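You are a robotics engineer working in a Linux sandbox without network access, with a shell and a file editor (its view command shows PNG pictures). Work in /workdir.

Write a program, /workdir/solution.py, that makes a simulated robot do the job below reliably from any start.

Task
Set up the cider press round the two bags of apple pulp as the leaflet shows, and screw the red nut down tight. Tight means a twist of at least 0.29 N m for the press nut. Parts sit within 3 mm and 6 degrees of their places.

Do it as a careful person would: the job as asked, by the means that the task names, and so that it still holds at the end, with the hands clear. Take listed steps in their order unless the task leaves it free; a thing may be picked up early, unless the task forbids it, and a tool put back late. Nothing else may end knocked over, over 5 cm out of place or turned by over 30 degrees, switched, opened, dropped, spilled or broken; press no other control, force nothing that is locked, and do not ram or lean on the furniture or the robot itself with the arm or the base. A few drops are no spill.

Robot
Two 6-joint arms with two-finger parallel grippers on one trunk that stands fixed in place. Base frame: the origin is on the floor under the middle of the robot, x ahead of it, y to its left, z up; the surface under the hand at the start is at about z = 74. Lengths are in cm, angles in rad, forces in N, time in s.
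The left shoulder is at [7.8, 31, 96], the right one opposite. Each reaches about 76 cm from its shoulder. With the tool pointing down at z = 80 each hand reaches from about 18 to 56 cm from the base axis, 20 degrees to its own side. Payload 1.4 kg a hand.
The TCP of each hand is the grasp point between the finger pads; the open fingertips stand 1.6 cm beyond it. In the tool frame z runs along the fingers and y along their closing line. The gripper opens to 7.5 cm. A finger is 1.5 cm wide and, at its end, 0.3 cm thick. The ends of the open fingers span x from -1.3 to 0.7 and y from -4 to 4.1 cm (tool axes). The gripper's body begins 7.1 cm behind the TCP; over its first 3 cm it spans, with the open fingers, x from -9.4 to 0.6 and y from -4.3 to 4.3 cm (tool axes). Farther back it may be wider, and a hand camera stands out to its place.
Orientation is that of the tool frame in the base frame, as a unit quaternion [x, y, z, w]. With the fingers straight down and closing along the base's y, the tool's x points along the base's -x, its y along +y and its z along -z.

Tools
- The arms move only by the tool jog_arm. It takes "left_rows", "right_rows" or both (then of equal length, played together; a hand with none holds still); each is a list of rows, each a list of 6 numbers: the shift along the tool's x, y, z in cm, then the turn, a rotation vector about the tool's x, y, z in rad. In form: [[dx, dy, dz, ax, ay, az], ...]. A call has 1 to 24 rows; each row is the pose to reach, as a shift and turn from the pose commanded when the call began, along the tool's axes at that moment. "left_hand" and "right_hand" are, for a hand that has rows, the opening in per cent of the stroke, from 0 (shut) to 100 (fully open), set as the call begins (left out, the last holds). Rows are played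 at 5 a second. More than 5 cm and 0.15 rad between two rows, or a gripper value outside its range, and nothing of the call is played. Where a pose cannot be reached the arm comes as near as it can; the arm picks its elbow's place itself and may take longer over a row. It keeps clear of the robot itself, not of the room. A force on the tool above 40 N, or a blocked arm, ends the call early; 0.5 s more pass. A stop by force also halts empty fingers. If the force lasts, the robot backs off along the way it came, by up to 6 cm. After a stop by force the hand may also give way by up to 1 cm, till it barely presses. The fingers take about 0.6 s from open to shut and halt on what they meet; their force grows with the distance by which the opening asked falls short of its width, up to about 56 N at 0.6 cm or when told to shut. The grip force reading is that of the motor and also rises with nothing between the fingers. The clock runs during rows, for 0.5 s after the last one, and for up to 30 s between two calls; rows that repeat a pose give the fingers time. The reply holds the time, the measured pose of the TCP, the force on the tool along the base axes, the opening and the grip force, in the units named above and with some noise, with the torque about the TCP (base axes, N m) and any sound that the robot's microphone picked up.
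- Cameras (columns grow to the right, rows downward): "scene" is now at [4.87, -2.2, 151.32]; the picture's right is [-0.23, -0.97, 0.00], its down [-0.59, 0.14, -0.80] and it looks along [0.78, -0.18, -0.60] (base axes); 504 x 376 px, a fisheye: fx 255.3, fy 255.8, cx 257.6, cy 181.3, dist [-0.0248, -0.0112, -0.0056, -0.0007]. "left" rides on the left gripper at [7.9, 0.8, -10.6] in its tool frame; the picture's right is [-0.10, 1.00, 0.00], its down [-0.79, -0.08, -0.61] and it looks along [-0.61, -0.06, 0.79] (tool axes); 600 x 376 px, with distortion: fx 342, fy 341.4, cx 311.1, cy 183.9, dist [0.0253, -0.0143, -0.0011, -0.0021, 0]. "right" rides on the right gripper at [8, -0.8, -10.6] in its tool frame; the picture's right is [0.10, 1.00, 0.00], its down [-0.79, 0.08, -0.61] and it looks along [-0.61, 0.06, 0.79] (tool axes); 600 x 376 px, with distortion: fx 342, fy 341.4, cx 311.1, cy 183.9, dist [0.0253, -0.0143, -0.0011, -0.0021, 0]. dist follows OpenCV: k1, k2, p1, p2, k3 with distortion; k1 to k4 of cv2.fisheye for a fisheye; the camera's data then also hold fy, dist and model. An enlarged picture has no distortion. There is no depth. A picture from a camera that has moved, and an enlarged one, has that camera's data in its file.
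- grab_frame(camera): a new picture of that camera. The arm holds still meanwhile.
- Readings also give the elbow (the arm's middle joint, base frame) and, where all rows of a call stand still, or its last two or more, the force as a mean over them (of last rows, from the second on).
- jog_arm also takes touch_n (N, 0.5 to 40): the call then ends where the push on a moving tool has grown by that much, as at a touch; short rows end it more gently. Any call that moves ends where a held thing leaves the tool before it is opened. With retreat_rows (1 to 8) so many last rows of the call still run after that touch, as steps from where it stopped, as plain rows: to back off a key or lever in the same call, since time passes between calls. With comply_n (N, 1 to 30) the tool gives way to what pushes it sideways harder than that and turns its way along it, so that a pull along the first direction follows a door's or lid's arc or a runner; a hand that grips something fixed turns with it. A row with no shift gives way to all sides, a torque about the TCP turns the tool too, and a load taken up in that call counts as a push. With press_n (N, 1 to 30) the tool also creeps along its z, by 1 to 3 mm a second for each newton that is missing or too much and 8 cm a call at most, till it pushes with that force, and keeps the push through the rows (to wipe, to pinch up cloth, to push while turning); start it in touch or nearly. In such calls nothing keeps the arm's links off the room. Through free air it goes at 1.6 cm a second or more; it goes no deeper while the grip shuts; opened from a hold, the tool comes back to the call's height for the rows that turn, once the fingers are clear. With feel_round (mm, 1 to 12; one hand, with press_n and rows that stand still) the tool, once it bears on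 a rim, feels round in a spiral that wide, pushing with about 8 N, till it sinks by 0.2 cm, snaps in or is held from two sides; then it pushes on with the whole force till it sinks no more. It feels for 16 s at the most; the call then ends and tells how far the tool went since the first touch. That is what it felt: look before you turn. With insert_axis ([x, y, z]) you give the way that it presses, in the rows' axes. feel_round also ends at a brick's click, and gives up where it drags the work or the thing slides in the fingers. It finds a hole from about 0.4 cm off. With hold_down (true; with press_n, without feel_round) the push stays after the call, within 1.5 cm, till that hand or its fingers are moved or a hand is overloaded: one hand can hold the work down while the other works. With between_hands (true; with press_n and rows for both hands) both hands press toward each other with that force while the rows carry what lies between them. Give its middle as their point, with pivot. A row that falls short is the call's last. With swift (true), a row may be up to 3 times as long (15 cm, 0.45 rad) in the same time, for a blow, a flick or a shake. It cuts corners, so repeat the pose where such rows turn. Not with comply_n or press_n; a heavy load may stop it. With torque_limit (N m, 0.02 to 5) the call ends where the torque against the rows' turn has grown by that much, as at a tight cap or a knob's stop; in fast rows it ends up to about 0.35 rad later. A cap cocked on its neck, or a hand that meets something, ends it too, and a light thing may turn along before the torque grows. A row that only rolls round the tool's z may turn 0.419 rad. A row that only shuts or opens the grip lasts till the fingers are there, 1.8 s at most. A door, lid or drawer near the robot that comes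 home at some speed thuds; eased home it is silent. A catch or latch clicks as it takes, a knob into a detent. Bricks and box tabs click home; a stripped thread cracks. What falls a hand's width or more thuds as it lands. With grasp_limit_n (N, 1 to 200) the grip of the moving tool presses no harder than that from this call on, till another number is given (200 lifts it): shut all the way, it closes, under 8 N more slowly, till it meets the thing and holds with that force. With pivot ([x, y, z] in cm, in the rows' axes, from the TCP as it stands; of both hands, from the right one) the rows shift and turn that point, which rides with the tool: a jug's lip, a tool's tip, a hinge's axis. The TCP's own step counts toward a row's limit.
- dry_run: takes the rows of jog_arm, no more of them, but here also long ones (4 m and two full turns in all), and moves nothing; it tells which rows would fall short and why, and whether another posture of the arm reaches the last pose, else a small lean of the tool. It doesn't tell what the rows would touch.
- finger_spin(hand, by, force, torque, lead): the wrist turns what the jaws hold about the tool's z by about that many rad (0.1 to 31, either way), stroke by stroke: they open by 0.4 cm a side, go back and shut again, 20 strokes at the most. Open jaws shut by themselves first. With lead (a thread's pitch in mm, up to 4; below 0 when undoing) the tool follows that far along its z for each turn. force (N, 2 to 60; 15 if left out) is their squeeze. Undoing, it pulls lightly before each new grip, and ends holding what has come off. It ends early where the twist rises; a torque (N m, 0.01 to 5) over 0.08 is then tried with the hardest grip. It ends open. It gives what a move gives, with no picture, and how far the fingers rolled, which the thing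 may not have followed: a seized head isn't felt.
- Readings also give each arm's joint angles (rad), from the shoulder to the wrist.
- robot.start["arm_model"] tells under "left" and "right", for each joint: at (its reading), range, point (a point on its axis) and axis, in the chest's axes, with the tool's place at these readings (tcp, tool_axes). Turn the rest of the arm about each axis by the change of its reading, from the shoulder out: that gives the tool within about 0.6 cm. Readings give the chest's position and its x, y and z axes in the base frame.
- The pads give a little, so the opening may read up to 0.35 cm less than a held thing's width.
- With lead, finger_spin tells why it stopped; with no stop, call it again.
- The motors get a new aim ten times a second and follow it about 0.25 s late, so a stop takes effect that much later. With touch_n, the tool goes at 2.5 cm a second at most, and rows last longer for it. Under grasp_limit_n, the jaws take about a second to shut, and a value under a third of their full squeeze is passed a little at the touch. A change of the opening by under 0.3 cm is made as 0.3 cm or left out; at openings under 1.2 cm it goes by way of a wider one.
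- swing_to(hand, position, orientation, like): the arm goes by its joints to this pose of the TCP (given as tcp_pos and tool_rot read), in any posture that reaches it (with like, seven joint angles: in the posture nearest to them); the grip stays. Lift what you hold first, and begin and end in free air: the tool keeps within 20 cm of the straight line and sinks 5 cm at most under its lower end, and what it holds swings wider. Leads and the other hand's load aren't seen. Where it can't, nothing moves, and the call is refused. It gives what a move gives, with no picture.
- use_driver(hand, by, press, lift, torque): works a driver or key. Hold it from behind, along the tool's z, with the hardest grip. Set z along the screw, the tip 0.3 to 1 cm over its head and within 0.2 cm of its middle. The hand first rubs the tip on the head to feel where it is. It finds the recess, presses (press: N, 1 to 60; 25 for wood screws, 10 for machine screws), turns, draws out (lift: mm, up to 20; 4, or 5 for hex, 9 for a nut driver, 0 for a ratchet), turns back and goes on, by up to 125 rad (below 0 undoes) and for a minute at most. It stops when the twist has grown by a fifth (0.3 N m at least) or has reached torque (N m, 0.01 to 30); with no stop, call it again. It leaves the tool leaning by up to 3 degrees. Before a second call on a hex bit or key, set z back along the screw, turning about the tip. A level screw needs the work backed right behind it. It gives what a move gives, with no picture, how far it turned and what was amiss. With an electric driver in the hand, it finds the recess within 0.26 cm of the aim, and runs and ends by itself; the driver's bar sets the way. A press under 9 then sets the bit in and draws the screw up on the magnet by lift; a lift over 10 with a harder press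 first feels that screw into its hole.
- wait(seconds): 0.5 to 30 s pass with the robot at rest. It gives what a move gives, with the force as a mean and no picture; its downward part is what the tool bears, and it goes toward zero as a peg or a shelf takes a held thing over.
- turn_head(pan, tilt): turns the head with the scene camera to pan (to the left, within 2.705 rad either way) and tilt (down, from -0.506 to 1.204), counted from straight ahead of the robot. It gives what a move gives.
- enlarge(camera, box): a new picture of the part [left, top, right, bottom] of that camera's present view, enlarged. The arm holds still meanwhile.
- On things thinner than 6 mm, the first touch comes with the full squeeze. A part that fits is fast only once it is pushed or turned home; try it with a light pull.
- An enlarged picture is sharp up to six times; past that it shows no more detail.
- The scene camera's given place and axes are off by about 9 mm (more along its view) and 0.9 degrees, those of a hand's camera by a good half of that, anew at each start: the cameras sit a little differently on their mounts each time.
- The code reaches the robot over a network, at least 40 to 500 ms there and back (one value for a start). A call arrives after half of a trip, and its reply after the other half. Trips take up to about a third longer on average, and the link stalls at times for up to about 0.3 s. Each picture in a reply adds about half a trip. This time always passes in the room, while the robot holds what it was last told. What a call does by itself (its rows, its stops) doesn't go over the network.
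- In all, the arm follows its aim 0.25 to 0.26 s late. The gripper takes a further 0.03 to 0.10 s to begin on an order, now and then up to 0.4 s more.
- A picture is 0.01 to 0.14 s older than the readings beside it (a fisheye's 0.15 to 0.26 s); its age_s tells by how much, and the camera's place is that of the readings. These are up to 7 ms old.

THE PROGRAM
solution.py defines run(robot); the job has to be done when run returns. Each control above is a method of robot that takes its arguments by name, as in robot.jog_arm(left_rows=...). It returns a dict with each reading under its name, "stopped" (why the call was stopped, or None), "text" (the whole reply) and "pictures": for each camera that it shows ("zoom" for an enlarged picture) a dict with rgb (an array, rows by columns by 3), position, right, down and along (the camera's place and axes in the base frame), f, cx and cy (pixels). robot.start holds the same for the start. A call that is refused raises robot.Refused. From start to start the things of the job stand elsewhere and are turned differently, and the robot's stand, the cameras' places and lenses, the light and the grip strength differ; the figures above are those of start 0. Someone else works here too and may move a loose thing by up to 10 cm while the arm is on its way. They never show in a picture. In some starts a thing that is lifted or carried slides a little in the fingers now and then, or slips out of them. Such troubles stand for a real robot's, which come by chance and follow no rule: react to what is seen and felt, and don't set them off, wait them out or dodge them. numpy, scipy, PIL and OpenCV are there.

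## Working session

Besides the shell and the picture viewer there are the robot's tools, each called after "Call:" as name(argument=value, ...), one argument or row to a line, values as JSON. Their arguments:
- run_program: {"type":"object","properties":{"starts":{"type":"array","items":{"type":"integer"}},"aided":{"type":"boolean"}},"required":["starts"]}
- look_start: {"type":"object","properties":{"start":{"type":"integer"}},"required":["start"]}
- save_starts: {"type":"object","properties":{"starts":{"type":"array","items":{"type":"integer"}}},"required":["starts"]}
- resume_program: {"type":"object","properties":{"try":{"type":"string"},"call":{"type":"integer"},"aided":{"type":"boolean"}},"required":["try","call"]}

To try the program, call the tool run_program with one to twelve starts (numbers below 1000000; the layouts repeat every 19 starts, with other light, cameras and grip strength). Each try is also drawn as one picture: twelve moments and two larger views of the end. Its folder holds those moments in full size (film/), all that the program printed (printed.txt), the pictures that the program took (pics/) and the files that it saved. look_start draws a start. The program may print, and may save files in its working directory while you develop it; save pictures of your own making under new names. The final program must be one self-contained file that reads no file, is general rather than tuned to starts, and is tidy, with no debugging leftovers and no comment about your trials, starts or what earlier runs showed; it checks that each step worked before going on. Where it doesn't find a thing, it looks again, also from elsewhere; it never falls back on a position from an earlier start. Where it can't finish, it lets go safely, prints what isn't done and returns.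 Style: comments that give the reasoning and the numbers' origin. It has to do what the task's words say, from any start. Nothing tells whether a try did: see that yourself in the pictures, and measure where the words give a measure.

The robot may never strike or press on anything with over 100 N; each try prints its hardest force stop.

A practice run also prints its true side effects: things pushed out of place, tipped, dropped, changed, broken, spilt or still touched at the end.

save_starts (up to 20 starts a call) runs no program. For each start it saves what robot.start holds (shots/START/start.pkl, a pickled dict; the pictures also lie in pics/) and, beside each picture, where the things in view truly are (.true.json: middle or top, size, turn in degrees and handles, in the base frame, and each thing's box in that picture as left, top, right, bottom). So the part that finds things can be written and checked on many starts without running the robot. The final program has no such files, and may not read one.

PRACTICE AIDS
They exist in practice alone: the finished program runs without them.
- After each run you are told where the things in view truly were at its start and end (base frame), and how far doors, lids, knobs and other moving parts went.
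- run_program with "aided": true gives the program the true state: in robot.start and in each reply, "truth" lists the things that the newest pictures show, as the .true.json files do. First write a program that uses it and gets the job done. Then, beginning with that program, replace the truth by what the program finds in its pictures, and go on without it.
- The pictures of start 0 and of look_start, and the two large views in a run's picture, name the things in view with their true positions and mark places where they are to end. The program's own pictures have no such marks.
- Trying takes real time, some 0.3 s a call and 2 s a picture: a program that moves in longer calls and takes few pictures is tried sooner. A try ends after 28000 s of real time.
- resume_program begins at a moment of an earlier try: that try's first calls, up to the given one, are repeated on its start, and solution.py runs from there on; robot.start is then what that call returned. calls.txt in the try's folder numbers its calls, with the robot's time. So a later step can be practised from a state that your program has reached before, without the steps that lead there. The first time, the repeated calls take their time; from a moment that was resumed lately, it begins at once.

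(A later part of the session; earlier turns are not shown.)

```bash
cd /workdir && cat src/e_arm.py src/f_plan.py
```

```text
# --------------------------------------------------------------------------
# The arms. Link lengths and joint ranges are those of robot.start["arm_model"];
# the gripper's form is fitted to pictures of it.
# --------------------------------------------------------------------------

LINKS = np.array([26.4, 25.22, 7.4])        # upper arm, forearm, wrist
ELBOW_BEND = 0.2403                         # the elbow's reading with the arm straight
WRIST_POINT = np.array([-4.4, 0, -16.62])   # where the last two axes meet, in the tool's frame
DOWN = np.diag([-1.0, 1.0, -1.0])
# The elbow stays bent: in a straighter arm the force reckoned from the motors runs wild.
RANGES = np.array([[-2.58, 3.02], [-1.536, 2.059], [0.58, 3.054], [-1.536, 1.536], [0.035, 3.107], [-2.059, 2.059]])
STROKE = 7.5

# A finger's sections from the tip back: z, the far and the near x, the inner face's y at both, the outer y
FINGER = np.array([[1.59, -0.44, 0.61, 0.0, 0.0, 0.267], [0.4, -1.54, 0.61, 0.0, 0.0, 0.479],
                   [-1.1, -2.91, 0.61, 0.084, 0.03, 0.745], [-2.6, -4.25, 0.61, 0.174, 0.047, 1.35],
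                   [-4.1, -6.45, 0.61, 0.44, 0.13, 2.01], [-5.3, -9.3, 0.78, 0.2, 0.22, 2.29]])


def finger_shape(side):
    s = Shape(0.15)
    z, far, near, inner_far, inner_near, outer = FINGER.T
    rings = np.transpose([[far, side * inner_far, z], [near, side * inner_near, z],
                          [near, side * outer, z], [far, side * outer, z]], (2, 0, 1))
    for a, b in zip(rings, rings[1:]):
        s.hull([a, b])
        back, flank = unit(np.cross(EY, b[0] - a[0])), unit(np.cross(EX, b[2] - a[2]))
        s.line(a[0], b[0], -side * EY, back * np.sign(back[2]))
        s.line(a[1], b[1], -side * EY, EX, crease=False)
        s.line(a[2], b[2], flank * np.sign(side * flank[1]), EX, crease=False)
    s.line(*rings[0, :2], -side * EY, EZ)
    s.line(*rings[0, 1:3], EX, EZ)
    return s.hull(list(itertools.product((-9.4, 0.7), (0.2 * side, 2.4 * side), (-5.3, -7.1)))).finish(13)


def finger_balls():
    """Balls (x, y, z, radius) that fill a finger."""
    balls = []
    for z in np.r_[1.45:-2.7:-0.55, -3.2:-6.5:-1.0]:
        _, far, near, inner, _, outer = (np.interp(-z, -FINGER[:, 0], column) for column in FINGER.T)
        r = (outer - inner) / 2
        xs = np.linspace(far + 0.6 * r, near - 0.8 * r, int((near - far) / max(0.55, 1.3 * r)) + 2)
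        balls += [(x, inner + r, z, r + 0.05 * (1.45 - z)) for x in xs]     # more margin away from the tip
    return np.array(balls)


FINGER_SHAPES = {side: finger_shape(side) for side in (1, -1)}
PALM_SHAPE = Shape().box((-9.4, -4.3, -8.7), (0.7, 4.3, -6.2), edges=None).finish(14)
FINGER_BALLS = finger_balls()
CAMERA_BALL = (8.9, 0, -12.0, 2.9)
# Palm, motor, camera stalk and camera, each with about 0.5 cm of margin
BODY_BALLS = np.array([(x, y, -7.5, 1.9) for x in np.linspace(-8.4, -0.4, 6) for y in np.linspace(-3.2, 3.2, 5)]
                      + [(-4.4, 0, z, 3.5) for z in (-10.5, -13)] + [(-8.4, y, -9.7, 1.9) for y in (-2.5, 0, 2.5)]
                      + [(x, y, -12.2, 1.1) for x in np.arange(-0.5, 7, 1.2) for y in (-1, 1)] + [CAMERA_BALL])


def gripper_balls(width):
    finger = FINGER_BALLS + [0, width / 2, 0, 0]
    return np.vstack([finger, finger * [1, -1, 1, 1], BODY_BALLS])


def shoulder(side):
    return np.array([6.0, 30.0 * side, 96.0])


def arm_points(side, q):
    """The elbow, the forearm's end and the wrist point."""
    slopes = np.cumsum(q[..., 1:4] + [0, -ELBOW_BEND, ELBOW_BEND], axis=-1)[..., None]
    points = 2 * EX + np.cumsum(LINKS[:, None] * (np.sin(slopes) * EX + np.cos(slopes) * EZ), axis=-2)
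    return apply(pose(rot(-side * q[..., :1] * EZ), shoulder(side)), points)


def forward(side, q):
    """The tool's pose for joint angles (the six real ones of the seven that are read)."""
    R = rot(-side * q[..., :1] * EZ) @ rot((q[..., 1:4].sum(-1, keepdims=True) - np.pi) * EY) \
        @ rot(side * (q[..., 4:5] - np.pi / 2) * EX) @ DOWN @ rot(-side * q[..., 5:] * EZ)
    return pose(R, arm_points(side, q)[..., 2, :] - R @ WRIST_POINT)


def inverse(side, T):
    """Joint angles for a tool pose; out of reach, the elbow comes out straight, and so out of range."""
    wrist = T[..., :3, 3] + T[..., :3, :3] @ WRIST_POINT - shoulder(side)
    azimuth = np.arctan2(wrist[..., 1], wrist[..., 0])
    R = rot(-azimuth[..., None] * EZ) @ T[..., :3, :3]
    slope = np.arctan2(R[..., 0, 2], R[..., 2, 2]) % (2 * np.pi)
    ahead = np.sin(slope)[..., None] * R[..., 2, :] - np.cos(slope)[..., None] * R[..., 0, :]
    r = np.hypot(wrist[..., 0], wrist[..., 1]) - 2 - LINKS[2] * np.sin(slope)
    z = wrist[..., 2] - LINKS[2] * np.cos(slope)
    upper, fore = LINKS[:2]
    bend = np.arccos(((r * r + z * z - upper ** 2 - fore ** 2) / (2 * upper * fore)).clip(-1, 1))
    lift = np.arctan2(r, z) - np.arctan2(fore * np.sin(bend), upper + fore * np.cos(bend))
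    return np.stack([-side * azimuth, lift, bend + ELBOW_BEND, slope - lift - bend - ELBOW_BEND,
                     np.pi / 2 + side * np.arcsin(R[..., 1, 2].clip(-1, 1)),
                     -side * np.arctan2(ahead[..., 1], -ahead[..., 0])], -1)


def slack(side, q):
    """How far (rad) the nearest joint is from the end of its range, or the hand from the robot's keep-clear zone.

    That zone is fitted to the answers of dry_run, to about 1 cm; 15 cm count as 1 rad.
    """
    balls = np.array([(-0.4, 3.1, 0.3, 2.3), (-0.4, -3.1, 0.3, 2.3), (-3.7, 0, -6.7, 7.7), (8.6, 0.9 * side, -12.1, 2.3)])
    x, y, z = np.moveaxis(apply(forward(side, q), balls[:, :3]), -1, 0)
    plate = np.linalg.norm(np.maximum([x - 15.8, np.abs(y) - 41.8, z - 85.2], 0), axis=0)
    column = np.linalg.norm([x - 6.6, np.abs(y) - 30.4, np.maximum(z - 97.3, 0)], axis=0) - 4.8
    free = (np.minimum(plate, column) - balls[:, 3]).min(-1)
    return np.minimum(np.minimum(q - RANGES[:, 0], RANGES[:, 1] - q).min(-1), (free - 0.7) / 15)


def tool_pose(p, yaw=0.0, pitch=0.0, roll=0.0):
    """The fingers down, then rolled sideways, pitched forward and turned left (degrees)."""
    return shift(*p) @ turned(0, 0, yaw) @ turned(0, -pitch, 0) @ turned(roll, 0, 0) @ pose(DOWN)


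class Trouble(Exception):
    """A step didn't go as it should."""


class Errors:
    """How the true tool differs from the one that is read; a Kalman filter learns it from pictures.

    The state: an offset for each joint, its sag for each cm of lever, the arm's pose
    in the scene camera's world, and a small rest that holds only near where it was seen.
    """

    SIGMAS = np.r_[0.02, 0.025, 0.03, 0.05, 0.05, 0.05, 0, 4e-4, 6e-4, 2e-3, 2e-3, 2e-3,
                   0.9, 0.9, 0.6, 0.006, 0.006, 0.016, 0.12, 0.12, 0.12, 0.004, 0.004, 0.004]
    MIDDLE = shift(40, 0, TABLE)

    def __init__(self, side):
        self.side, self.state, self.covariance = side, np.zeros(24), np.diag(self.SIGMAS ** 2)

    def offsets(self, q, state):
        nudged = q[..., None, :] + 1e-3 * np.r_[np.zeros((1, 6)), np.eye(6)]
        heights = forward(self.side, nudged)[..., 2, :] @ [-3, 0, -9, 1]    # of the gripper's middle
        return state[..., :6] + state[..., 6:12] * (heights[..., 1:] - heights[..., :1]) / 1e-3

    def base(self, state):
        return self.MIDDLE @ from_row(state[..., 12:18]) @ inv(self.MIDDLE)

    def true_pose(self, q, state=None):
        state = self.state if state is None else state
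        return self.base(state) @ forward(self.side, q + self.offsets(q, state)) @ from_row(state[..., 18:])

    def joints_for(self, T):
        """The readings at which the tool truly is at T."""
        q = inverse(self.side, inv(self.base(self.state)) @ T @ inv(from_row(self.state[18:])))
        return q - self.offsets(q, self.state)

    def fade(self, distance, angle):
        keep = np.r_[np.ones(18), np.full(6, np.exp(-distance / 20 - angle / 0.8))]
        self.state = self.state * keep
        self.covariance = self.covariance * np.outer(keep, keep) + np.diag((1 - keep ** 2) * self.SIGMAS ** 2)

    def prior(self, q):
        """The covariance of the tool's pose, and how that pose follows the state."""
        J = to_row(inv(self.true_pose(q)) @ self.true_pose(q, self.state + 1e-5 * np.eye(24))).T / 1e-5
        return J @ self.covariance @ J.T + np.diag(np.r_[np.full(3, 0.03), np.full(3, 0.0015)] ** 2), J

    def learn(self, q, T, covariance):
        """Takes in a fit of the tool's pose that was made under this filter's prior."""
        before, J = self.prior(q)
        gain = self.covariance @ J.T @ np.linalg.inv(before)
        self.covariance = self.covariance - gain @ (before - covariance) @ gain.T
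        expected, start = self.true_pose(q), self.state
        wanted = J @ gain @ to_row(inv(expected) @ T)
        self.state = start + gain @ to_row(inv(expected) @ T)
        # A large first step isn't quite linear; the rest of it is made up.
        self.state += gain @ (wanted - to_row(inv(expected) @ self.true_pose(q)))


class Arm:
    """One arm: where its hand truly is, and moves to true poses."""

    def __init__(self, robot, name):
        self.robot, self.name, self.side = robot, name, 1 if name == "left" else -1
        self.errors, self.hand, self.held = Errors(self.side), Node(np.eye(4)), None
        self.fingers = [Node(np.eye(4), self.hand, FINGER_SHAPES[side]) for side in (1, -1)]
        self.parts = self.fingers + [Node(np.eye(4), self.hand, PALM_SHAPE)]
        self.read = None
        self.take_in(robot.start)
        self.mount = inv(self.read) @ camera_pose(robot.start["pictures"][name])    # as it is said to be
        self.camera = Node(self.mount, self.hand)
        self.aim = self.read            # the pose last commanded, from which rows count
        self.adrift = True              # whether that pose is only guessed, as at the start and after a stop
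        self.trim = np.zeros(6)         # what the command is ahead by, against friction and load
        self.rest = self.errors.joints_for(tool_pose((22, 47 * self.side, 100), yaw=45 * self.side))

    def take_in(self, reply):
        def reading(key):
            return np.array(reply[f"{self.name}_{key}"], float)

        read = pose(Rotation.from_quat(reading("tool_rot")).as_matrix(), reading("tcp_pos"))
        if self.read is not None:
            self.errors.fade(*gap(self.read, read))
        self.read, self.q, self.reply = read, inverse(self.side, read), reply
        self.width, self.force, self.moment = float(reading("gripper_width")), reading("force"), reading("moment")
        self.hand.T = self.errors.true_pose(self.q)
        for finger, side in zip(self.fingers, (1, -1)):
            finger.T = shift(y=side * self.width / 2)

    def leeway(self, T):
        return slack(self.side, self.errors.joints_for(T))

    def command(self, q):
        T = forward(self.side, q)
        return pose(rot(self.trim[3:]) @ T[..., :3, :3], T[..., :3, 3] + self.trim[:3])

    def jog(self, poses, opening=None, **options):
        """Plays commanded poses as rows. A stop is Trouble, unless the options ask for stops."""
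        if opening is not None:
            options[f"{self.name}_hand"] = float(np.clip(100 * opening / STROKE, 0, 100))
        rows = to_row(inv(self.aim) @ np.array(poses))
        self.take_in(self.robot.jog_arm(**{f"{self.name}_rows": rows.tolist()}, **options))
        stopped = self.reply["stopped"]
        if "out of reach" in self.reply["text"]:
            self.aim, self.adrift = self.read, True
            raise Trouble(f"the {self.name} arm fell short")
        self.aim, self.adrift = (self.read, True) if stopped else (poses[-1], self.adrift)
        if stopped and not {"touch_n", "torque_limit", "press_n"} & set(options):
            raise Trouble(f"the {self.name} arm was stopped: {stopped}")

    def follow(self, path, speed=3.0, opening=None, **options):
        """Goes through joint angles at up to `speed` cm a row, easing in and out so that the arm doesn't swing."""
        corners = np.vstack([inverse(self.side, self.untrimmed_aim()), path])
        along = np.linspace(0, len(corners) - 1, 24 * len(corners))
        dense = np.column_stack([np.interp(along, np.arange(len(corners)), joint) for joint in corners.T])
        T = forward(self.side, dense)
        distance, angle = gap(T[:-1], T[1:])
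        effort = np.r_[0, np.cumsum(np.maximum(distance / speed, angle / min(0.11, 0.06 * speed)) + 1e-9)]
        marks = np.linspace(0, effort[-1], int(effort[-1] / 17) + 2)
        for first, last in zip(marks, marks[1:]):
            count = int(last - first + min(5, 1.5 + 1.5 * np.sqrt((last - first) * speed)))
            pace = np.minimum(np.minimum(np.arange(count) + 0.5, count - np.arange(count) - 0.5), 4)
            at = first + (last - first) * np.cumsum(pace) / pace.sum()
            rows = self.command(np.column_stack([np.interp(at, effort, joint) for joint in dense.T]))
            self.jog(rows, opening, **options)
            opening = None
            if self.reply["stopped"]:
                break

    def swing_home(self):
        """Of all moves, only this one names its pose outright; so it makes the commanded pose known again."""
        home = forward(self.side, self.rest)
        self.take_in(self.robot.swing_to(hand=self.name, position=home[:3, 3].tolist(),
                                         orientation=Rotation.from_matrix(home[:3, :3]).as_quat().tolist(),
                                         like=self.reply[f"{self.name}_joint angles"]))
        self.aim, self.adrift, self.trim = home, False, np.zeros(6)

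    def untrimmed_aim(self):
        return pose(rot(-self.trim[3:]) @ self.aim[:3, :3], self.aim[:3, 3] - self.trim[:3])

    def move(self, T, speed=0.8):
        """A straight move to a true pose."""
        distance, angle = gap(self.hand.T, T)
        count = int(distance / 1.5 + angle / 0.1) + 1
        path = self.errors.joints_for(between(self.hand.T, T, (np.arange(count) + 1) / count))
        if slack(self.side, path).min() < -0.02:
            raise Trouble(f"the {self.name} arm can't reach there")
        self.follow(path, speed)

    def miss(self, T, point):
        """What the hand lacks to T: the shift of a point of it and the turn, along the world's axes."""
        return np.r_[(T - self.hand.T)[:3] @ np.r_[point, 1], rot_vector(T[:3, :3] @ self.hand.T[:3, :3].T)]

    def settle(self, T, within=0.1, point=PAD, tries=5):
        """Trims the command until a point of the hand is where it would be at T; heights count half."""
        for _ in range(tries):
            miss = self.miss(T, point)
            askew = np.linalg.norm(miss[3:]) > 0.017
            if np.linalg.norm(miss[:3] * [1, 1, 0.5]) < within and not askew:
                break
            self.trim += self.miss(T, np.zeros(3)) if askew else np.r_[miss[:3], 0, 0, 0]
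            self.trim = self.trim.clip(-np.repeat([2.0, 0.08], 3), np.repeat([2.0, 0.08], 3))
            self.follow([self.errors.joints_for(T)], 0.4)

    def grip(self, opening, force=200):
        self.jog([self.aim], opening, grasp_limit_n=force)


# --------------------------------------------------------------------------
# Planning: which hand takes a part how, and by which way it goes
# --------------------------------------------------------------------------

FAR = 3.0       # clearances beyond this are all as good
GAPE = 1.5      # by how much the fingers open wider than what they are to take
LET_GO = 0.7    # and than what they let go of
# The plate on which the arms stand juts out over the table.
BASE_PLATE = Node(np.eye(4), shape=Shape().box((-20, -40, 70), (15, 40, 85), edges=None).finish(120))


def clearance(arm, T, width, bodies, load=None):
    """For each tool pose, the least gap between the bodies and the arm with its load."""
    balls = gripper_balls(width)
    if load:
        points = apply(load.T, load.kind.points)
        balls = np.vstack([balls, np.c_[points, np.zeros(len(points))]])
    elbow, forearm, wrist = np.moveaxis(arm_points(arm.side, inverse(arm.side, T)), 1, 0)
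    links = np.stack([wrist] + [forearm + k * (elbow - forearm) for k in (0, 0.15, 0.3, 0.5)], 1)
    points = np.concatenate([apply(T, balls[:, :3]), links], 1).reshape(-1, 3)
    radii = np.tile(np.r_[balls[:, 3], np.full(5, 4.5)], len(T))
    # Only the fingertips may come close to the table, as trays have rims and holders.
    gaps = points[:, 2] - radii - TABLE - np.where(radii > 0.45, 1.6, 0)
    for body in bodies:
        corners = apply(body.world, body.shape.corners)
        for group, radius in ((radii <= 1, 1), (radii > 1, 4.5)):
            near = in_box(points, corners.min(0) - FAR - radius, corners.max(0) + FAR + radius)
            near = near[group[near]]
            found = body.shape.distance(apply(inv(body.world), points[near]), FAR + radius)
            gaps[near] = np.minimum(gaps[near], found - radii[near])
    # The camera on its stalk can also meet the arm's own forearm.
    camera = T[:, :3] @ np.r_[CAMERA_BALL[:3], 1]
    own = np.linalg.norm(links[:, 1:] - camera[:, None], axis=-1).min(1) - 7.5
    return np.minimum(np.minimum(gaps.reshape(len(T), -1).min(1), 3 * own), FAR)


def backed_off(T, distance):
    """The tool drawn back, half along its fingers and half upward."""
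    return pose(T[..., :3, :3], T[..., :3, 3] + distance * unit(EZ - T[..., :3, 2]))


def raised(T, height):
    return shift(z=height) @ T


def stand_off(kind):
    """How far back the fingertips are well clear of a part that they are to take."""
    return 5.5 if kind in (BAG, STAVE) else 4.5


class Grips:
    """Ways in which one arm may hold a part: the tool's poses on it, the widths, and what each costs so far."""

    def __init__(self, arm, T, widths, costs):
        good = np.flatnonzero(np.isfinite(costs))
        good = good[np.argsort(costs[good])]
        self.arm, self.T, self.widths, self.costs = arm, T[good], widths[good], costs[good]

    def plus(self, costs):
        return Grips(self.arm, self.T, self.widths, self.costs + costs)

    def few(self, count=14):
        """The cheapest of each attitude."""
        first = np.sort(np.unique(np.rint(self.T[:, :3, 1:3].reshape(-1, 6) * 8) + 0.0, axis=0, return_index=True)[1])
        first = first[:count]
        return Grips(self.arm, self.T[first], self.widths[first], self.costs[first])

    @property
    def cost(self):
        return self.costs.min(initial=np.inf)


def all_grips(arm, kind):
    return Grips(arm, kind.grips, kind.widths, kind.costs)


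def present_grip(arm):
    return Grips(arm, inv(arm.held.T)[None], np.array([arm.width]), np.zeros(1))


def strain(arm, ways):
    """The cost of ways (lists of tool poses) for the joints: they like room, and a tool that hangs down."""
    room = arm.leeway(ways).min(1)
    lean = np.degrees(np.arccos(-ways[:, 0, 2, 2].clip(-1, 1)))
    # A grip never comes out quite as planned, so the limits are eased once the part is in the hand.
    return np.where(room > (0.015 if arm.held else 0.05), 6 * np.maximum(0.3 - room, 0) + (lean / 45) ** 2, np.inf)


def rate(arm, ways, widths, bodies, graze=0.0):
    """The cost of each way with the gaps that it leaves; infinite where it can't be gone."""
    cost = strain(arm, ways) if len(ways) else np.zeros(0)
    for width in np.unique(widths):
        chosen = np.flatnonzero(np.isfinite(cost) & (widths == width))
        if len(chosen):
            free = clearance(arm, ways[chosen].reshape(-1, 4, 4), width, bodies).reshape(len(chosen), -1).min(1)
            cost[chosen] += np.where(free > (-0.1 if arm.held else 0.1) - graze, 3 * np.maximum(0.8 - free, 0), np.inf)
    return cost


def pick_costs(grips, thing, bodies):
    """The cost of taking a thing where it lies, by each of the grips."""
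    T = thing.world @ grips.T
    cost, down = np.full(len(T), np.inf), T[:, 2, 2] < -0.25
    if down.any():
        ways = [backed_off(T[down], k * stand_off(thing.kind)) for k in (0, 0.25, 0.6, 1)] + [raised(T[down], 3)]
        cost[down] = rate(grips.arm, np.stack(ways, 1), np.minimum(grips.widths[down] + GAPE, STROKE), bodies)
    return cost


def way_to(place, T):
    """The tool's poses on the way into a place and out again; T is its pose in the place's frame."""
    way_in = [place.world @ shift(*offset) @ T for offset in place.way_in]
    seated = place.world @ shift(z=place.drop) @ T
    halves = [(a + b) / 2 for a, b in zip(way_in, way_in[1:] + [seated])]
    return np.stack([seated] + way_in + halves + [backed_off(seated, k * stand_off(place.kind)) for k in (0.4, 1)], -3)


def put_costs(grips, place, bodies):
    """The cost of setting a part into a place, for each of the turns that will do and each grip."""
    T = place.turns[:, None] @ grips.T
    down = (place.world @ T)[..., 2, 2] < -0.25
    costs = np.full(down.shape, np.inf)
    if down.any():
        # A round part has the same few poses over and over; each is rated once.
        widths = np.broadcast_to(grips.widths, down.shape)[down]
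        _, first, same = np.unique(np.c_[T[down].reshape(-1, 16), widths].round(3) + 0.0, axis=0,
                                   return_index=True, return_inverse=True)
        costs[down] = rate(grips.arm, way_to(place, T[down][first]), widths[first] + LET_GO, bodies,
                           place.graze)[same.ravel()]
    return costs


def resting_place(bench, thing, holds, onward=None):
    """A bare spot to which one of the holds can bring a thing, and from which an onward grip can take it.

    Returns the cost, that hold and the place. Spots are first ranked by the joints' strain alone, which is quick.
    """
    kind, bodies = thing.kind, bench.obstacles(thing)
    spots = bench.ground().spots(thing)
    spots = spots[np.random.default_rng(0).permutation(len(spots))[:900]]
    holds, onward = [grips.few() for grips in holds], [grips.few() for grips in onward or []]
    turns = kind.alike[::1 + len(kind.alike) // 7]

    def rough(options):
        best = np.full(len(spots), np.inf)
        for grips in options:
            T = (turns[:, None] @ grips.T).reshape(-1, 4, 4)
            for grip, cost in zip(T, np.tile(grips.costs, len(turns))):
                if len(spots) and (spots[0] @ grip)[2, 2] < -0.25:
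                    ways = np.stack([spots @ grip, raised(spots @ grip, 4)], 1)
                    best = np.minimum(best, cost + strain(grips.arm, ways))
        return best

    # A spot hard by other things would leave no room for the hand.
    points = apply(spots, kind.points[::4])
    room = np.min([body.shape.distance(apply(inv(body.world), points.reshape(-1, 3)), 6.0) for body in bodies],
                  axis=0).reshape(points.shape[:2]).min(1)
    estimates = rough(holds) + (rough(onward) if onward else 0) + np.where(room > 1, 0.4 * (6 - room), np.inf)
    best = np.inf, None, None
    for count, k in enumerate(np.argsort(estimates)[:120]):
        if not np.isfinite(estimates[k]) or (count > 15 and best[0] < estimates[k] + 3):
            break
        place = Place(kind, spots[k], ((0, 0, 2.6), (0, 0, 0.9)))
        hold = min((grips.plus(put_costs(grips, place, bodies).min(0)) for grips in holds), key=lambda g: g.cost)
        cost = hold.cost + 0.4 * (6 - room[k])
        if onward and cost < best[0]:
            cost += min(grips.plus(pick_costs(grips, Node(spots[k] @ turn, kind=kind), bodies)).cost
                        for grips in onward for turn in turns)
        if cost < best[0]:
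            best = cost, hold, place
    return best


def plan(bench, place, things):
    """How to get one of the things into a place, or nearer to that: the thing, its grips, and where it goes."""
    bodies = bench.obstacles()
    held = [arm for arm in bench.arms if arm.held]
    onward = [grips.plus(put_costs(grips, place, bench.obstacles(*things[:len(things) == 1])).min(0))
              for grips in (all_grips(arm, place.kind) for arm in bench.arms)]
    if held:
        holds = {held[0].held: [present_grip(held[0])]}
        direct = [(held[0].held, grips.plus(put_costs(grips, place, bodies).min(0))) for grips in holds[held[0].held]]
    else:
        direct = [(thing, grips.plus(pick_costs(grips, thing, bodies) + thing.stigma))
                  for thing in things for grips in onward]
    thing, grips = min(direct, key=lambda option: option[1].cost)
    best = grips.cost, thing, grips, place
    if best[0] > (np.inf if held else 10) or not np.isfinite(best[0]):
        # One hand can't do it in one go, or only barely: the part is set down on the way and taken anew.
        if not held:
            holds = {thing: [grips.plus(pick_costs(grips, thing, bodies) + thing.stigma)
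                             for grips in (all_grips(arm, place.kind) for arm in bench.arms)] for thing in things}
        for thing in sorted(holds, key=lambda thing: min(grips.cost for grips in holds[thing]))[:2]:
            cost, grips, spot = resting_place(bench, thing, holds[thing], onward)
            if cost + 1 < best[0]:
                best = cost + 1, thing, grips, spot
    if not np.isfinite(best[0]):
        raise Trouble(f"no hand can bring a {place.kind.name} to its place")
    return best[1:]


def way_up(arm, q, width, bodies):
    """Joint angles that lead straight up from these until the hand and its load are in the clear."""
    heights = np.arange(0, 12.1, 1.0)
    T = np.array([raised(arm.errors.true_pose(q), height) for height in heights])
    path, room = arm.errors.joints_for(T), clearance(arm, T, width, bodies, arm.held)
    barred = (room < min(room[0] - 0.1, 0.4)) | (arm.leeway(T) < min(slack(arm.side, q) - 0.01, 0.05))
    merit = np.where(np.cumsum(barred) > 0, -np.inf, np.minimum(room, 2.2) - 0.07 * heights)
    return np.r_[[q], path[1:merit.argmax() + 1]]


def find_path(arm, start, goal, width, bodies):
    """Joint angles that lead from start to goal: a tree grows from each, over random poses, until they meet."""
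    rng = np.random.default_rng(0)
    end_poses = arm.errors.true_pose(np.array([start, goal]))
    end_room = clearance(arm, end_poses, width, bodies, arm.held)
    least_slack = min(slack(arm.side, np.array([start, goal])).min() - 0.01, 0.05)

    def free(q):
        # Fast moves stray by a centimetre, hence the margin; less will do near the slow ends.
        T = arm.errors.true_pose(q)
        distance, angle = gap(T[:, None], end_poses)
        needed = (end_room - 0.15 + 0.15 * (distance + 8 * angle)).min(1).clip(max=margin)
        return (clearance(arm, T, width, bodies, arm.held) > needed) & (slack(arm.side, q) > least_slack)

    def length(a, b):
        return np.linalg.norm((a - b) * [40, 40, 30, 18, 18, 10], axis=-1)     # each joint's usual lever

    def passable(a, b):
        count = int(length(a, b) / 1.3) + 2
        q = a + np.outer(np.arange(1, count) / count, b - a)
        return free(q[(count - 2) % 6 // 2::6]).all() and free(q).all()

    def shortened(route):
        if len(route) < 3:
            return route
        last = next(k for k in range(len(route) - 1, 0, -1) if k == 1 or passable(route[0], route[k]))
        return route[:1] + shortened(route[last:])

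    for margin, count in ((1.8, 80), (1.2, 250), (0.6, 500)):
        if passable(start, goal):
            return np.array([goal])
        T = arm.errors.true_pose(start + np.outer(rng.uniform(-0.3, 1.3, count).clip(0, 1), goal - start))
        wander = rng.normal(size=(count, 6)) * [6, 6, 3, 0.2, 0.2, 0.3] * np.linspace(0.1, 2 / margin, count)[:, None]
        T = pose(rot(wander[:, 3:]) @ T[:, :3, :3], T[:, :3, 3] + wander[:, :3] + np.outer(rng.uniform(0, 13, count), EZ))
        upward = np.array([raised(end, height) for height in (3, 6, 9, 12) for end in end_poses])
        nodes = arm.errors.joints_for(np.r_[upward, T])
        nodes = nodes[slack(arm.side, nodes) > 0.05]
        trees = [[start]], [[goal]]     # each holds the routes from its root
        for node in nodes[free(nodes)] if len(nodes) else []:
            joined = []
            for tree in trees:
                nearest = sorted(tree, key=lambda route: length(route[-1], node))[:2]
                route = next((route for route in nearest if passable(route[-1], node)), None)
                if route:
                    tree.append(route + [node])
                    joined.append(route)
            if len(joined) == 2:
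                return np.array(shortened(joined[0] + [node] + joined[1][::-1])[1:])
    raise Trouble(f"no free way for the {arm.name} arm")
```

```bash
cd /workdir && cat src/g_bench.py src/h_work.py
```

```text
# --------------------------------------------------------------------------
# What is where: kept up to date from the scene camera and the hands' cameras
# --------------------------------------------------------------------------

class Bench:
    """The robot and the things before it. The world is the scene camera's, levelled on the pan."""

    def __init__(self, robot):
        self.robot = robot
        self.arms = [Arm(robot, "left"), Arm(robot, "right")]
        self.eye = self.view = self.fence = self.area = None
        self.pan = Node(np.eye(4), kind=PAN)
        self.things, self.phantoms = [], []
        self.changed = True     # whether anything was moved since the last panorama

    def obstacles(self, *ignored):
        known = [BASE_PLATE] + ([self.fence, self.pan] + self.things if self.fence else [])
        return [body for body in known if body not in ignored + tuple(arm.held for arm in self.arms)]

    def travel(self, arm, q, opening=None):
        """Takes an arm to joint angles by a free way, after the other has made room."""
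        for other in self.arms:
            if other is not arm and q is not arm.rest:
                self.park(other)
        width = arm.width if opening is None else max(arm.width, opening)
        bodies = self.obstacles()
        up, down = (way_up(arm, end, width, bodies) for end in (arm.q, q))
        across = find_path(arm, up[-1], down[-1], width, bodies)
        if len(up) > 1:
            arm.follow(up[1:], 1.5)
        arm.trim = arm.trim * (arm.held is not None) * np.r_[EZ, 0, 0, 0]
        for corner in across:
            arm.follow([corner], opening=opening)
        if len(down) > 1:
            arm.settle(arm.errors.true_pose(down[-1]), 0.3)
            arm.follow(down[-2::-1], 1.2)

    def park(self, arm):
        if np.abs(arm.q - arm.rest).max() > 0.1:
            self.travel(arm, arm.rest)
        if arm.adrift:
            arm.swing_home()

    def panorama(self):
        """The whole table in eight enlargements, with both arms out of the way."""
        for arm in self.arms:
            self.park(arm)
        if self.eye is None:
            self.robot.turn_head(pan=0.0, tilt=1.0)
        whole = self.robot.grab_frame(camera="scene")["pictures"]["scene"]
        tiles = [self.robot.enlarge(camera="scene", box=fisheye_box(whole, centre - 0.225, centre + 0.225))
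                 for centre in np.array(list(itertools.product((-0.6, -0.2, 0.2, 0.6), (-0.2, 0.22))))]
        picture = stitch([tile["pictures"]["zoom"] for tile in tiles], (-0.81, -0.41), (0.81, 0.43))
        self.eye = self.eye or Node(camera_pose(picture))
        self.view, self.changed = View(picture, self.eye), False
        return self.view

    def ground(self):
        view = self.panorama() if self.changed else self.view
        return Ground(view, self.obstacles(), self.area)

    def survey(self):
        """Checks every known thing against a new panorama, and looks for those that are missing."""
        view = self.panorama()
        self.relocate_pan(view)
        for thing in self.loose():
            others = [body for body in [self.pan] + self.things if body is not thing]
            probe = Node(thing.world, kind=thing.kind)
            share, count = agreement([settle(view, probe, others, spread((0.15, 0.15, 0), (0, 0, 2), probe.T))])
            if thing.quality < SURE or (count > 25 and share < 0.5):
                self.things.remove(thing)
        finder = Finder(view, [self.pan] + self.things, False)
        self.things += finder.accept(SURE)
        self.fence = find_fence(view, self.pan, self.things)
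        finder.trials = [node for node in finder.trials if all(gap(node.T, T)[0] > 2 for T in self.phantoms)]
        self.things += finder.accept(0.46, self.fence)
        self.things += Finder(view, [self.pan] + self.things, True).accept(0.5, self.fence)
        if self.area is None:
            # The table reaches at least as far as the parts on it do, and the trays a little farther.
            points = np.vstack([apply(thing.world, thing.kind.points)[:, :2] for thing in [self.pan] + self.things])
            self.area = np.array([points.min(0) - 2, points.max(0) + 2])
            self.area[0, 0] = table_edge(view, self.pan, points[:, 0].min()) + 1

    def loose(self, kind=None):
        """The things that are neither in the press nor in a hand."""
        return [thing for thing in self.things if thing.parent is None and kind in (None, thing.kind)]

    def relocate_pan(self, view):
        start, first = self.pan.T, self.pan.doubt is None
        if not first:
            outline = settle(view, self.pan, self.things, spread((0.3, 0.3, 0), (0, 0, 1.5)))
            if agreement([outline])[0] > 0.7:
                return face_pan(view, self.pan, self.things)
        if not find_pan(view, self.pan, self.things, level_camera=first):
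            self.pan.T = start
            raise Trouble("the pan isn't to be seen")
        self.pan.doubt = spread((0.04, 0.04, 0), (0, 0, 0.15))

    def grab(self, arm):
        return self.robot.grab_frame(camera=arm.name)["pictures"][arm.name]

    def look(self, arm, focus=None, prior=None, picture=None):
        """Fits the hand's pose, and one thing's within a prior, to a picture of the hand's camera.

        Returns the share of that thing's outline which is found, and the same for all the rest.
        """
        view = View(picture or self.grab(arm), arm.camera)
        bodies = [self.pan] + self.things + arm.parts
        eye = arm.camera.world[:3, 3]
        around = [body for body in [self.pan] + self.things
                  if body is not focus and np.linalg.norm(body.world[:3, 3] - eye) < 45]
        priors = {arm.hand: root(arm.errors.prior(arm.q)[0]), **{body: body.doubt for body in around}}
        if focus:
            priors[focus] = focus.doubt if prior is None else prior
        means = {node: node.T for node in priors}
        size = np.abs(priors[arm.hand][3:]).max()
        for scale in (1, 0.35) if size > 0.015 else (1,):
            search([Outline(view, body, bodies) for body in around], arm.hand, scale * priors[arm.hand], 800)
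        if focus:
            for scale in (1, 0.3):
                search([Outline(view, focus, bodies)], focus, scale * priors[focus], 800)
        outlines = {body: Outline(view, body, bodies) for body in around + [focus] * bool(focus)}
        covariances = refine(list(outlines.values()), priors, means)
        share, count = agreement([outlines.pop(focus)] if focus else [])
        share *= min(count / 20, 1)
        rest, count = agreement(outlines.values())
        rest = rest if count > 40 else share
        self.note(arm, view, focus, share, rest, means, covariances)
        if rest > 0.55:
            arm.errors.learn(arm.q, arm.hand.T, covariances[arm.hand])
        arm.hand.T = arm.errors.true_pose(arm.q)
        for node in around + [focus] * bool(focus):
            if node is focus and share > 0.55:
                node.doubt = root(2 * covariances[node])
            elif node is not self.pan or rest <= 0.55:
                node.T = means[node]
        return share, rest

    def note(self, *args):
        pass

    def calibrate(self, arm):
        """Learns the arm's errors from views of the pan, and the camera's mount from its own fingers."""
        target = self.pan.T[:3, 3] + 4 * EZ
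        heading = np.degrees(np.arctan2(*(target - shoulder(arm.side))[1::-1]))
        shots = []
        for opening, turn, pitch, roll in ((2.5, 0, 30, 0), (5.0, 25, 12, 15), (3.5, -25, 20, -15)):
            # The pan is to lie some 30 cm before the camera, in the part of the picture above the fingers.
            T = np.array([tool_pose(target, heading + turn, pitch + more, roll) @ shift(5, 0, -back)
                          for more in (0, 12, 24) for back in (24, 21, 18)])
            good = (arm.leeway(T) > 0.12) & (clearance(arm, T, STROKE, self.obstacles()) >= FAR)
            if good.any():
                self.travel(arm, arm.errors.joints_for(T[good.argmax()]), opening)
                arm.take_in(self.robot.wait(seconds=0.7))
                shots.append((self.grab(arm), arm.width))
                self.fit_mount(arm, shots)
                self.look(arm, picture=shots[-1][0])

    def fit_mount(self, arm, shots):
        hand = Node(np.eye(4))
        camera, prior = Node(arm.camera.T, hand), spread(0.45, 0.3)
        rigs = [(View(picture, camera), [Node(shift(y=side * width / 2), hand, FINGER_SHAPES[side]) for side in (1, -1)])
                for picture, width in shots]

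        def outlines():
            return [Outline(view, finger, fingers) for view, fingers in rigs for finger in fingers]

        for scale in (1.1, 0.6, 0.2) if len(shots) == 1 else (0.2,):
            search(outlines(), camera, scale * prior)
        refine(outlines(), {camera: prior}, {camera: arm.mount})
        arm.camera.T = camera.T


# --------------------------------------------------------------------------
# Taking a part and setting it into a place
# --------------------------------------------------------------------------

def grasp(bench, thing, grips):
    """Closes the fingers on a thing by the best of the grips; returns the thing's pose in the hand."""
    arm, kind, grip, width = grips.arm, thing.kind, grips.T[0], grips.widths[0]
    opening = min(width + GAPE, STROKE)

    def target(back):
        return backed_off(thing.world @ grip, back)

    bench.travel(arm, arm.errors.joints_for(target(stand_off(kind))), opening)
    for back, extra in ((stand_off(kind), spread((0.3, 0.3, 0), (0, 0, 3), thing.world)), (2.0, np.zeros((6, 0)))):
        arm.move(target(back))
        arm.settle(target(back), 0.25)
        if bench.look(arm, thing, np.c_[thing.doubt, extra])[0] < 0.55:
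            if thing.quality < SURE:
                bench.phantoms.append(thing.T)
            raise Trouble(f"the {kind.name} isn't where it was seen")
        thing.quality = 1.0
    bench.changed = True
    for back, within in ((0.5, 0.15), (0.0, 0.1)):
        arm.move(target(back), 0.5)
        arm.settle(target(back), within, tries=3)
    hold = inv(arm.hand.T) @ thing.world
    arm.grip(0, kind.squeeze)
    if abs(arm.width - width) > 0.6:
        thing.stigma += 1
        arm.grip(opening)
        arm.move(target(stand_off(kind)))
        raise Trouble(f"the fingers didn't close on the {kind.name}")
    # The pads square the part up and centre it; along their faces it stays as it was.
    return from_row(to_row(hold @ grip) * [1, 0, 1, 0, 1, 0]) @ inv(grip)


def pick(bench, thing, grips):
    """Takes a thing and lifts it clear."""
    arm = grips.arm
    thing.T = grasp(bench, thing, grips)
    thing.parent, thing.doubt, arm.held = arm.hand, None, thing
    arm.move(raised(arm.hand.T, 3.0), 0.6)


def check_hold(bench, arm):
    """Looks how the held thing lies in the fingers, and where the hand is."""
    thing = arm.held
    loose = 3 if thing.kind in (BAG, HOOP) else 1
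    usual = spread((0.15, 0.04 * loose, 0.15), (0.5 * loose, 1.2 * loose, 0.5 * loose), thing.T, PAD)
    slid = spread((0.5, 0.1, 0.6), (loose, 6, loose), thing.T, PAD)
    picture = bench.grab(arm)
    for prior in (usual if thing.doubt is None else np.c_[thing.doubt, 0.4 * usual], slid):
        share, rest = bench.look(arm, thing, prior, picture)
        if share > 0.6:
            break
    else:
        raise Trouble(f"the {thing.kind.name} isn't in the fingers as it was")
    if rest < 0.55:
        raise Trouble("the press isn't where it was seen")


def foot_of(arm):
    """The middle of the held thing's underside, in the hand's frame."""
    points = apply(arm.held.T, arm.held.kind.points)
    heights = points @ arm.hand.T[2, :3]
    return points[heights < heights.min() + 0.5].mean(0)


def lower(arm, target, end, entry, wiggles=()):
    """Creeps down from free air until the hand is `end` over the target or is held up; returns its height.

    The arm is soft: 4.5 mm more lag than in free air is a push of a few newtons. Held up
    by that, it rubs the part in ever wider circles (wiggles: their radii) until it slips in.
    It steers only down to `entry`, from where the part is led.
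    """
    foot, wiggles = foot_of(arm), list(wiggles)
    start = height = aim = -arm.miss(target, foot)[2]
    lag = 1.2       # as much as friction may swallow before the arm sets out
    while height > end:
        if height - aim < lag + 0.45:
            step = 0.25 if min(start - height, height - end) < 0.9 else 0.5
            aim -= step
            path = shift(z=aim)[None]
        elif wiggles and height > end + 0.55:
            step, angles = np.inf, np.linspace(0, 2 * np.pi, 10)
            radii = wiggles.pop(0) * (angles < 6.2)
            path = pose(p=np.c_[radii * np.cos(1.125 * angles), radii * np.sin(1.125 * angles), np.full(10, aim)])
        else:
            break
        arm.follow(arm.errors.joints_for(path @ target), 0.4)
        miss = arm.miss(target, foot)
        moved, height = height + miss[2], -miss[2]
        print("     %.2f %.2f lag %.2f" % (aim, height, height - aim), miss[:2], arm.force, "w" * (step > 9))
        if moved > 0.5 * step:
            lag = height - aim
            arm.trim[:2] += 0.7 * miss[:2] * (height > entry)
    return height


def seat(bench, arm, place):
    """Brings the held thing into a place, still holding it."""
    thing, costs = arm.held, put_costs(present_grip(arm), place, bench.obstacles())[:, 0]
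    if not np.isfinite(costs.min()):
        raise Trouble(f"the {thing.kind.name} is held so that it can't be set down there")
    goal = place.turns[costs.argmin()]

    def target(offset=(0, 0, 0)):
        return place.world @ shift(*offset) @ goal @ inv(thing.T)

    bench.travel(arm, arm.errors.joints_for(target(place.way_in[0])))
    arm.settle(target(place.way_in[0]), 0.2, foot_of(arm))
    check_hold(bench, arm)
    bench.changed = True
    hover = place.way_in[-1]
    entry = hover[2] - 0.4 if place.guided else -np.inf
    for _ in range(3):
        arm.move(target(hover), 0.6)
        arm.settle(target(hover), 0.15, foot_of(arm))
        check_hold(bench, arm)
        arm.settle(target(hover), 0.06, foot_of(arm), 8)
        # Trays and the table differ by 4 mm, so a part that is only set down is lowered until it is felt to stand.
        end = place.drop - (0.1 if place.base else 0.7)
        height = lower(arm, target(), end, entry, (0.3, 0.5, 0.7) if place.base else ())
        if height < place.drop + (0.45 if place.base else 0.8):
            return goal
    arm.move(target(hover))
    raise Trouble(f"the {thing.kind.name} doesn't go down into its place")


def let_go(arm, base, back):
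    """Opens the fingers a little and draws them back."""
    if arm.held:
        arm.held.hang_on(base)
    # The command is eased to where the hand is, or the arm would spring when the fingers open.
    arm.follow([arm.q], 0.4)
    arm.held = None
    arm.grip(min(arm.width + LET_GO + 0.1, STROKE))
    start = arm.hand.T
    arm.move(backed_off(start, 1.5), 0.4)
    arm.move(backed_off(start, back))


def put(bench, arm, place):
    """Sets the held thing into a place, lets go, and looks where it has come to rest."""
    thing = arm.held
    goal = seat(bench, arm, place)
    let_go(arm, place.base, stand_off(thing.kind))
    thing.T, thing.doubt, place.thing = place.T @ goal, spread(0.15, 1.5), thing
    picture = bench.grab(arm)
    for prior in (spread((0.2, 0.2, 0.15), (1, 1, 2), thing.world), spread(0.7, 7)):
        if bench.look(arm, thing, prior, picture)[0] > 0.6:
            return
    raise Trouble(f"the {thing.kind.name} didn't stay where it was put")


# --------------------------------------------------------------------------
# Moving the pan, and screwing the nut down
# --------------------------------------------------------------------------

WITHIN_REACH = 48.5     # with the spindle farther out than this, the places behind it can't be reached
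TIGHT = 0.45            # N m; the task asks for 0.29, and the reading is only good to about 0.1


def draw_pan_near(bench):
    """Slides the pan towards the robot by its rim; pulled by the spindle, it would tip."""
    pan = bench.pan
    # Its feet stand 9 cm from the spindle, and the table goes on for a little beyond the known area.
    goal = shift(max(WITHIN_REACH - 1.5, bench.area[0, 0] + 8) - pan.T[0, 3]) @ pan.T
    options = []
    for arm in bench.arms:
        grips = all_grips(arm, PAN)
        site = (pan.T @ grips.T)[:, :2, 3] - pan.T[:2, 3]
        aside = np.abs(np.arctan2(site[:, 1], -site[:, 0]))     # pulled off its middle, it swings round
        options.append(grips.plus(5 * aside + pick_costs(grips, pan, bench.obstacles())
                                  + pick_costs(grips, Node(goal, kind=PAN), bench.obstacles(pan))))
    grips = min(options, key=lambda grips: grips.cost)
    if not np.isfinite(grips.cost):
        raise Trouble("no hand can draw the pan near")
    arm, hold = grips.arm, grasp(bench, pan, grips)
    target = shift(goal[0, 3] - pan.T[0, 3]) @ arm.hand.T
    arm.move(target, 0.5)
    # The arm gives by some 6 cm before the pan follows; at 9 cm, about 25 N, something is in the way.
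    while arm.miss(target, PAD)[0] < -0.5 and arm.trim[0] > -9:
        arm.trim[:2] += arm.miss(target, PAD)[:2].clip((-2, -0.5), (2, 0.5))
        arm.follow([arm.errors.joints_for(target)], 0.4)
    arm.trim[:2] = 0
    moved = arm.hand.T @ hold
    pan.T = flat(*moved[:2, 3], TABLE, yaw_of(moved))
    let_go(arm, None, 5.0)
    bench.survey()


def best_stroke(bench, nut):
    """The grip on the nut that allows the longest turn clockwise, and that turn (rad)."""
    angles = rad(np.arange(0, 201, 10))
    turned_nut = nut.world @ pose(rot(-angles[:, None] * EZ))
    options = []
    for arm in bench.arms:
        grips = all_grips(arm, NUT)
        grips = grips.plus(pick_costs(grips, nut, bench.obstacles()))
        if len(grips.T):
            T = turned_nut @ grips.T[:, None]
            free = arm.leeway(T) > 0.07
            free &= arm.leeway(backed_off(T, stand_off(NUT))) > 0.03
            arcs = angles[np.cumprod(free, axis=1).sum(1).clip(1) - 1]
            idle = np.abs(arm.q - arm.rest).max() < 0.1     # changing hands takes time
            costs = 0.3 * grips.costs - np.minimum(arcs, np.pi) + 0.5 * idle
            k = costs.argmin()
            options.append((costs[k], Grips(arm, grips.T[[k]], grips.widths[[k]], costs[[k]]), min(arcs[k], np.pi)))
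    if not options or min(options, key=lambda option: option[0])[2] < 0.3:
        raise Trouble("no hand can turn the nut")
    return min(options, key=lambda option: option[0])[1:]


def turn_nut(bench, nut):
    """Gives the nut one stroke; returns by how much it turned (rad), and the twist at the end."""
    grips, arc = best_stroke(bench, nut)
    arm, hold = grips.arm, grasp(bench, nut, grips)
    hold = inv(arm.hand.T) @ nut.world
    start, angle, before, twist = nut.world, 0.0, arm.moment[2], 0.0
    for goal in np.linspace(0, arc, int(arc / 0.55) + 2)[1:]:
        # A light push makes the thread take, and lets the hand follow the nut down.
        sunk = (arm.hand.T @ hold)[2, 3] - start[2, 3] - 0.35
        path = shift(z=sunk) @ start @ pose(rot(-np.linspace(angle, goal, 5)[1:, None] * EZ)) @ inv(hold)
        arm.follow(arm.errors.joints_for(path), 1.0, torque_limit=TIGHT)
        angle, twist = goal, arm.moment[2] - before
        print("   turn %.2f" % goal, arm.miss(path[-1], hold[:3, 3]), arm.force, arm.moment, arm.reply["stopped"])
        if arm.reply["stopped"]:
            break
    now = arm.hand.T @ hold
    nut.place(shift(z=now[2, 3] - start[2, 3]) @ start @ flat(yaw=yaw_of(inv(start) @ now)))
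    nut.doubt, stopped = spread((0.03, 0.03, 0.15), (0.3, 0.3, 4)), arm.reply["stopped"]
    let_go(arm, None, stand_off(NUT))
    return -wrap(yaw_of(inv(start) @ now) + np.pi / 2) + np.pi / 2, bool(stopped)
```

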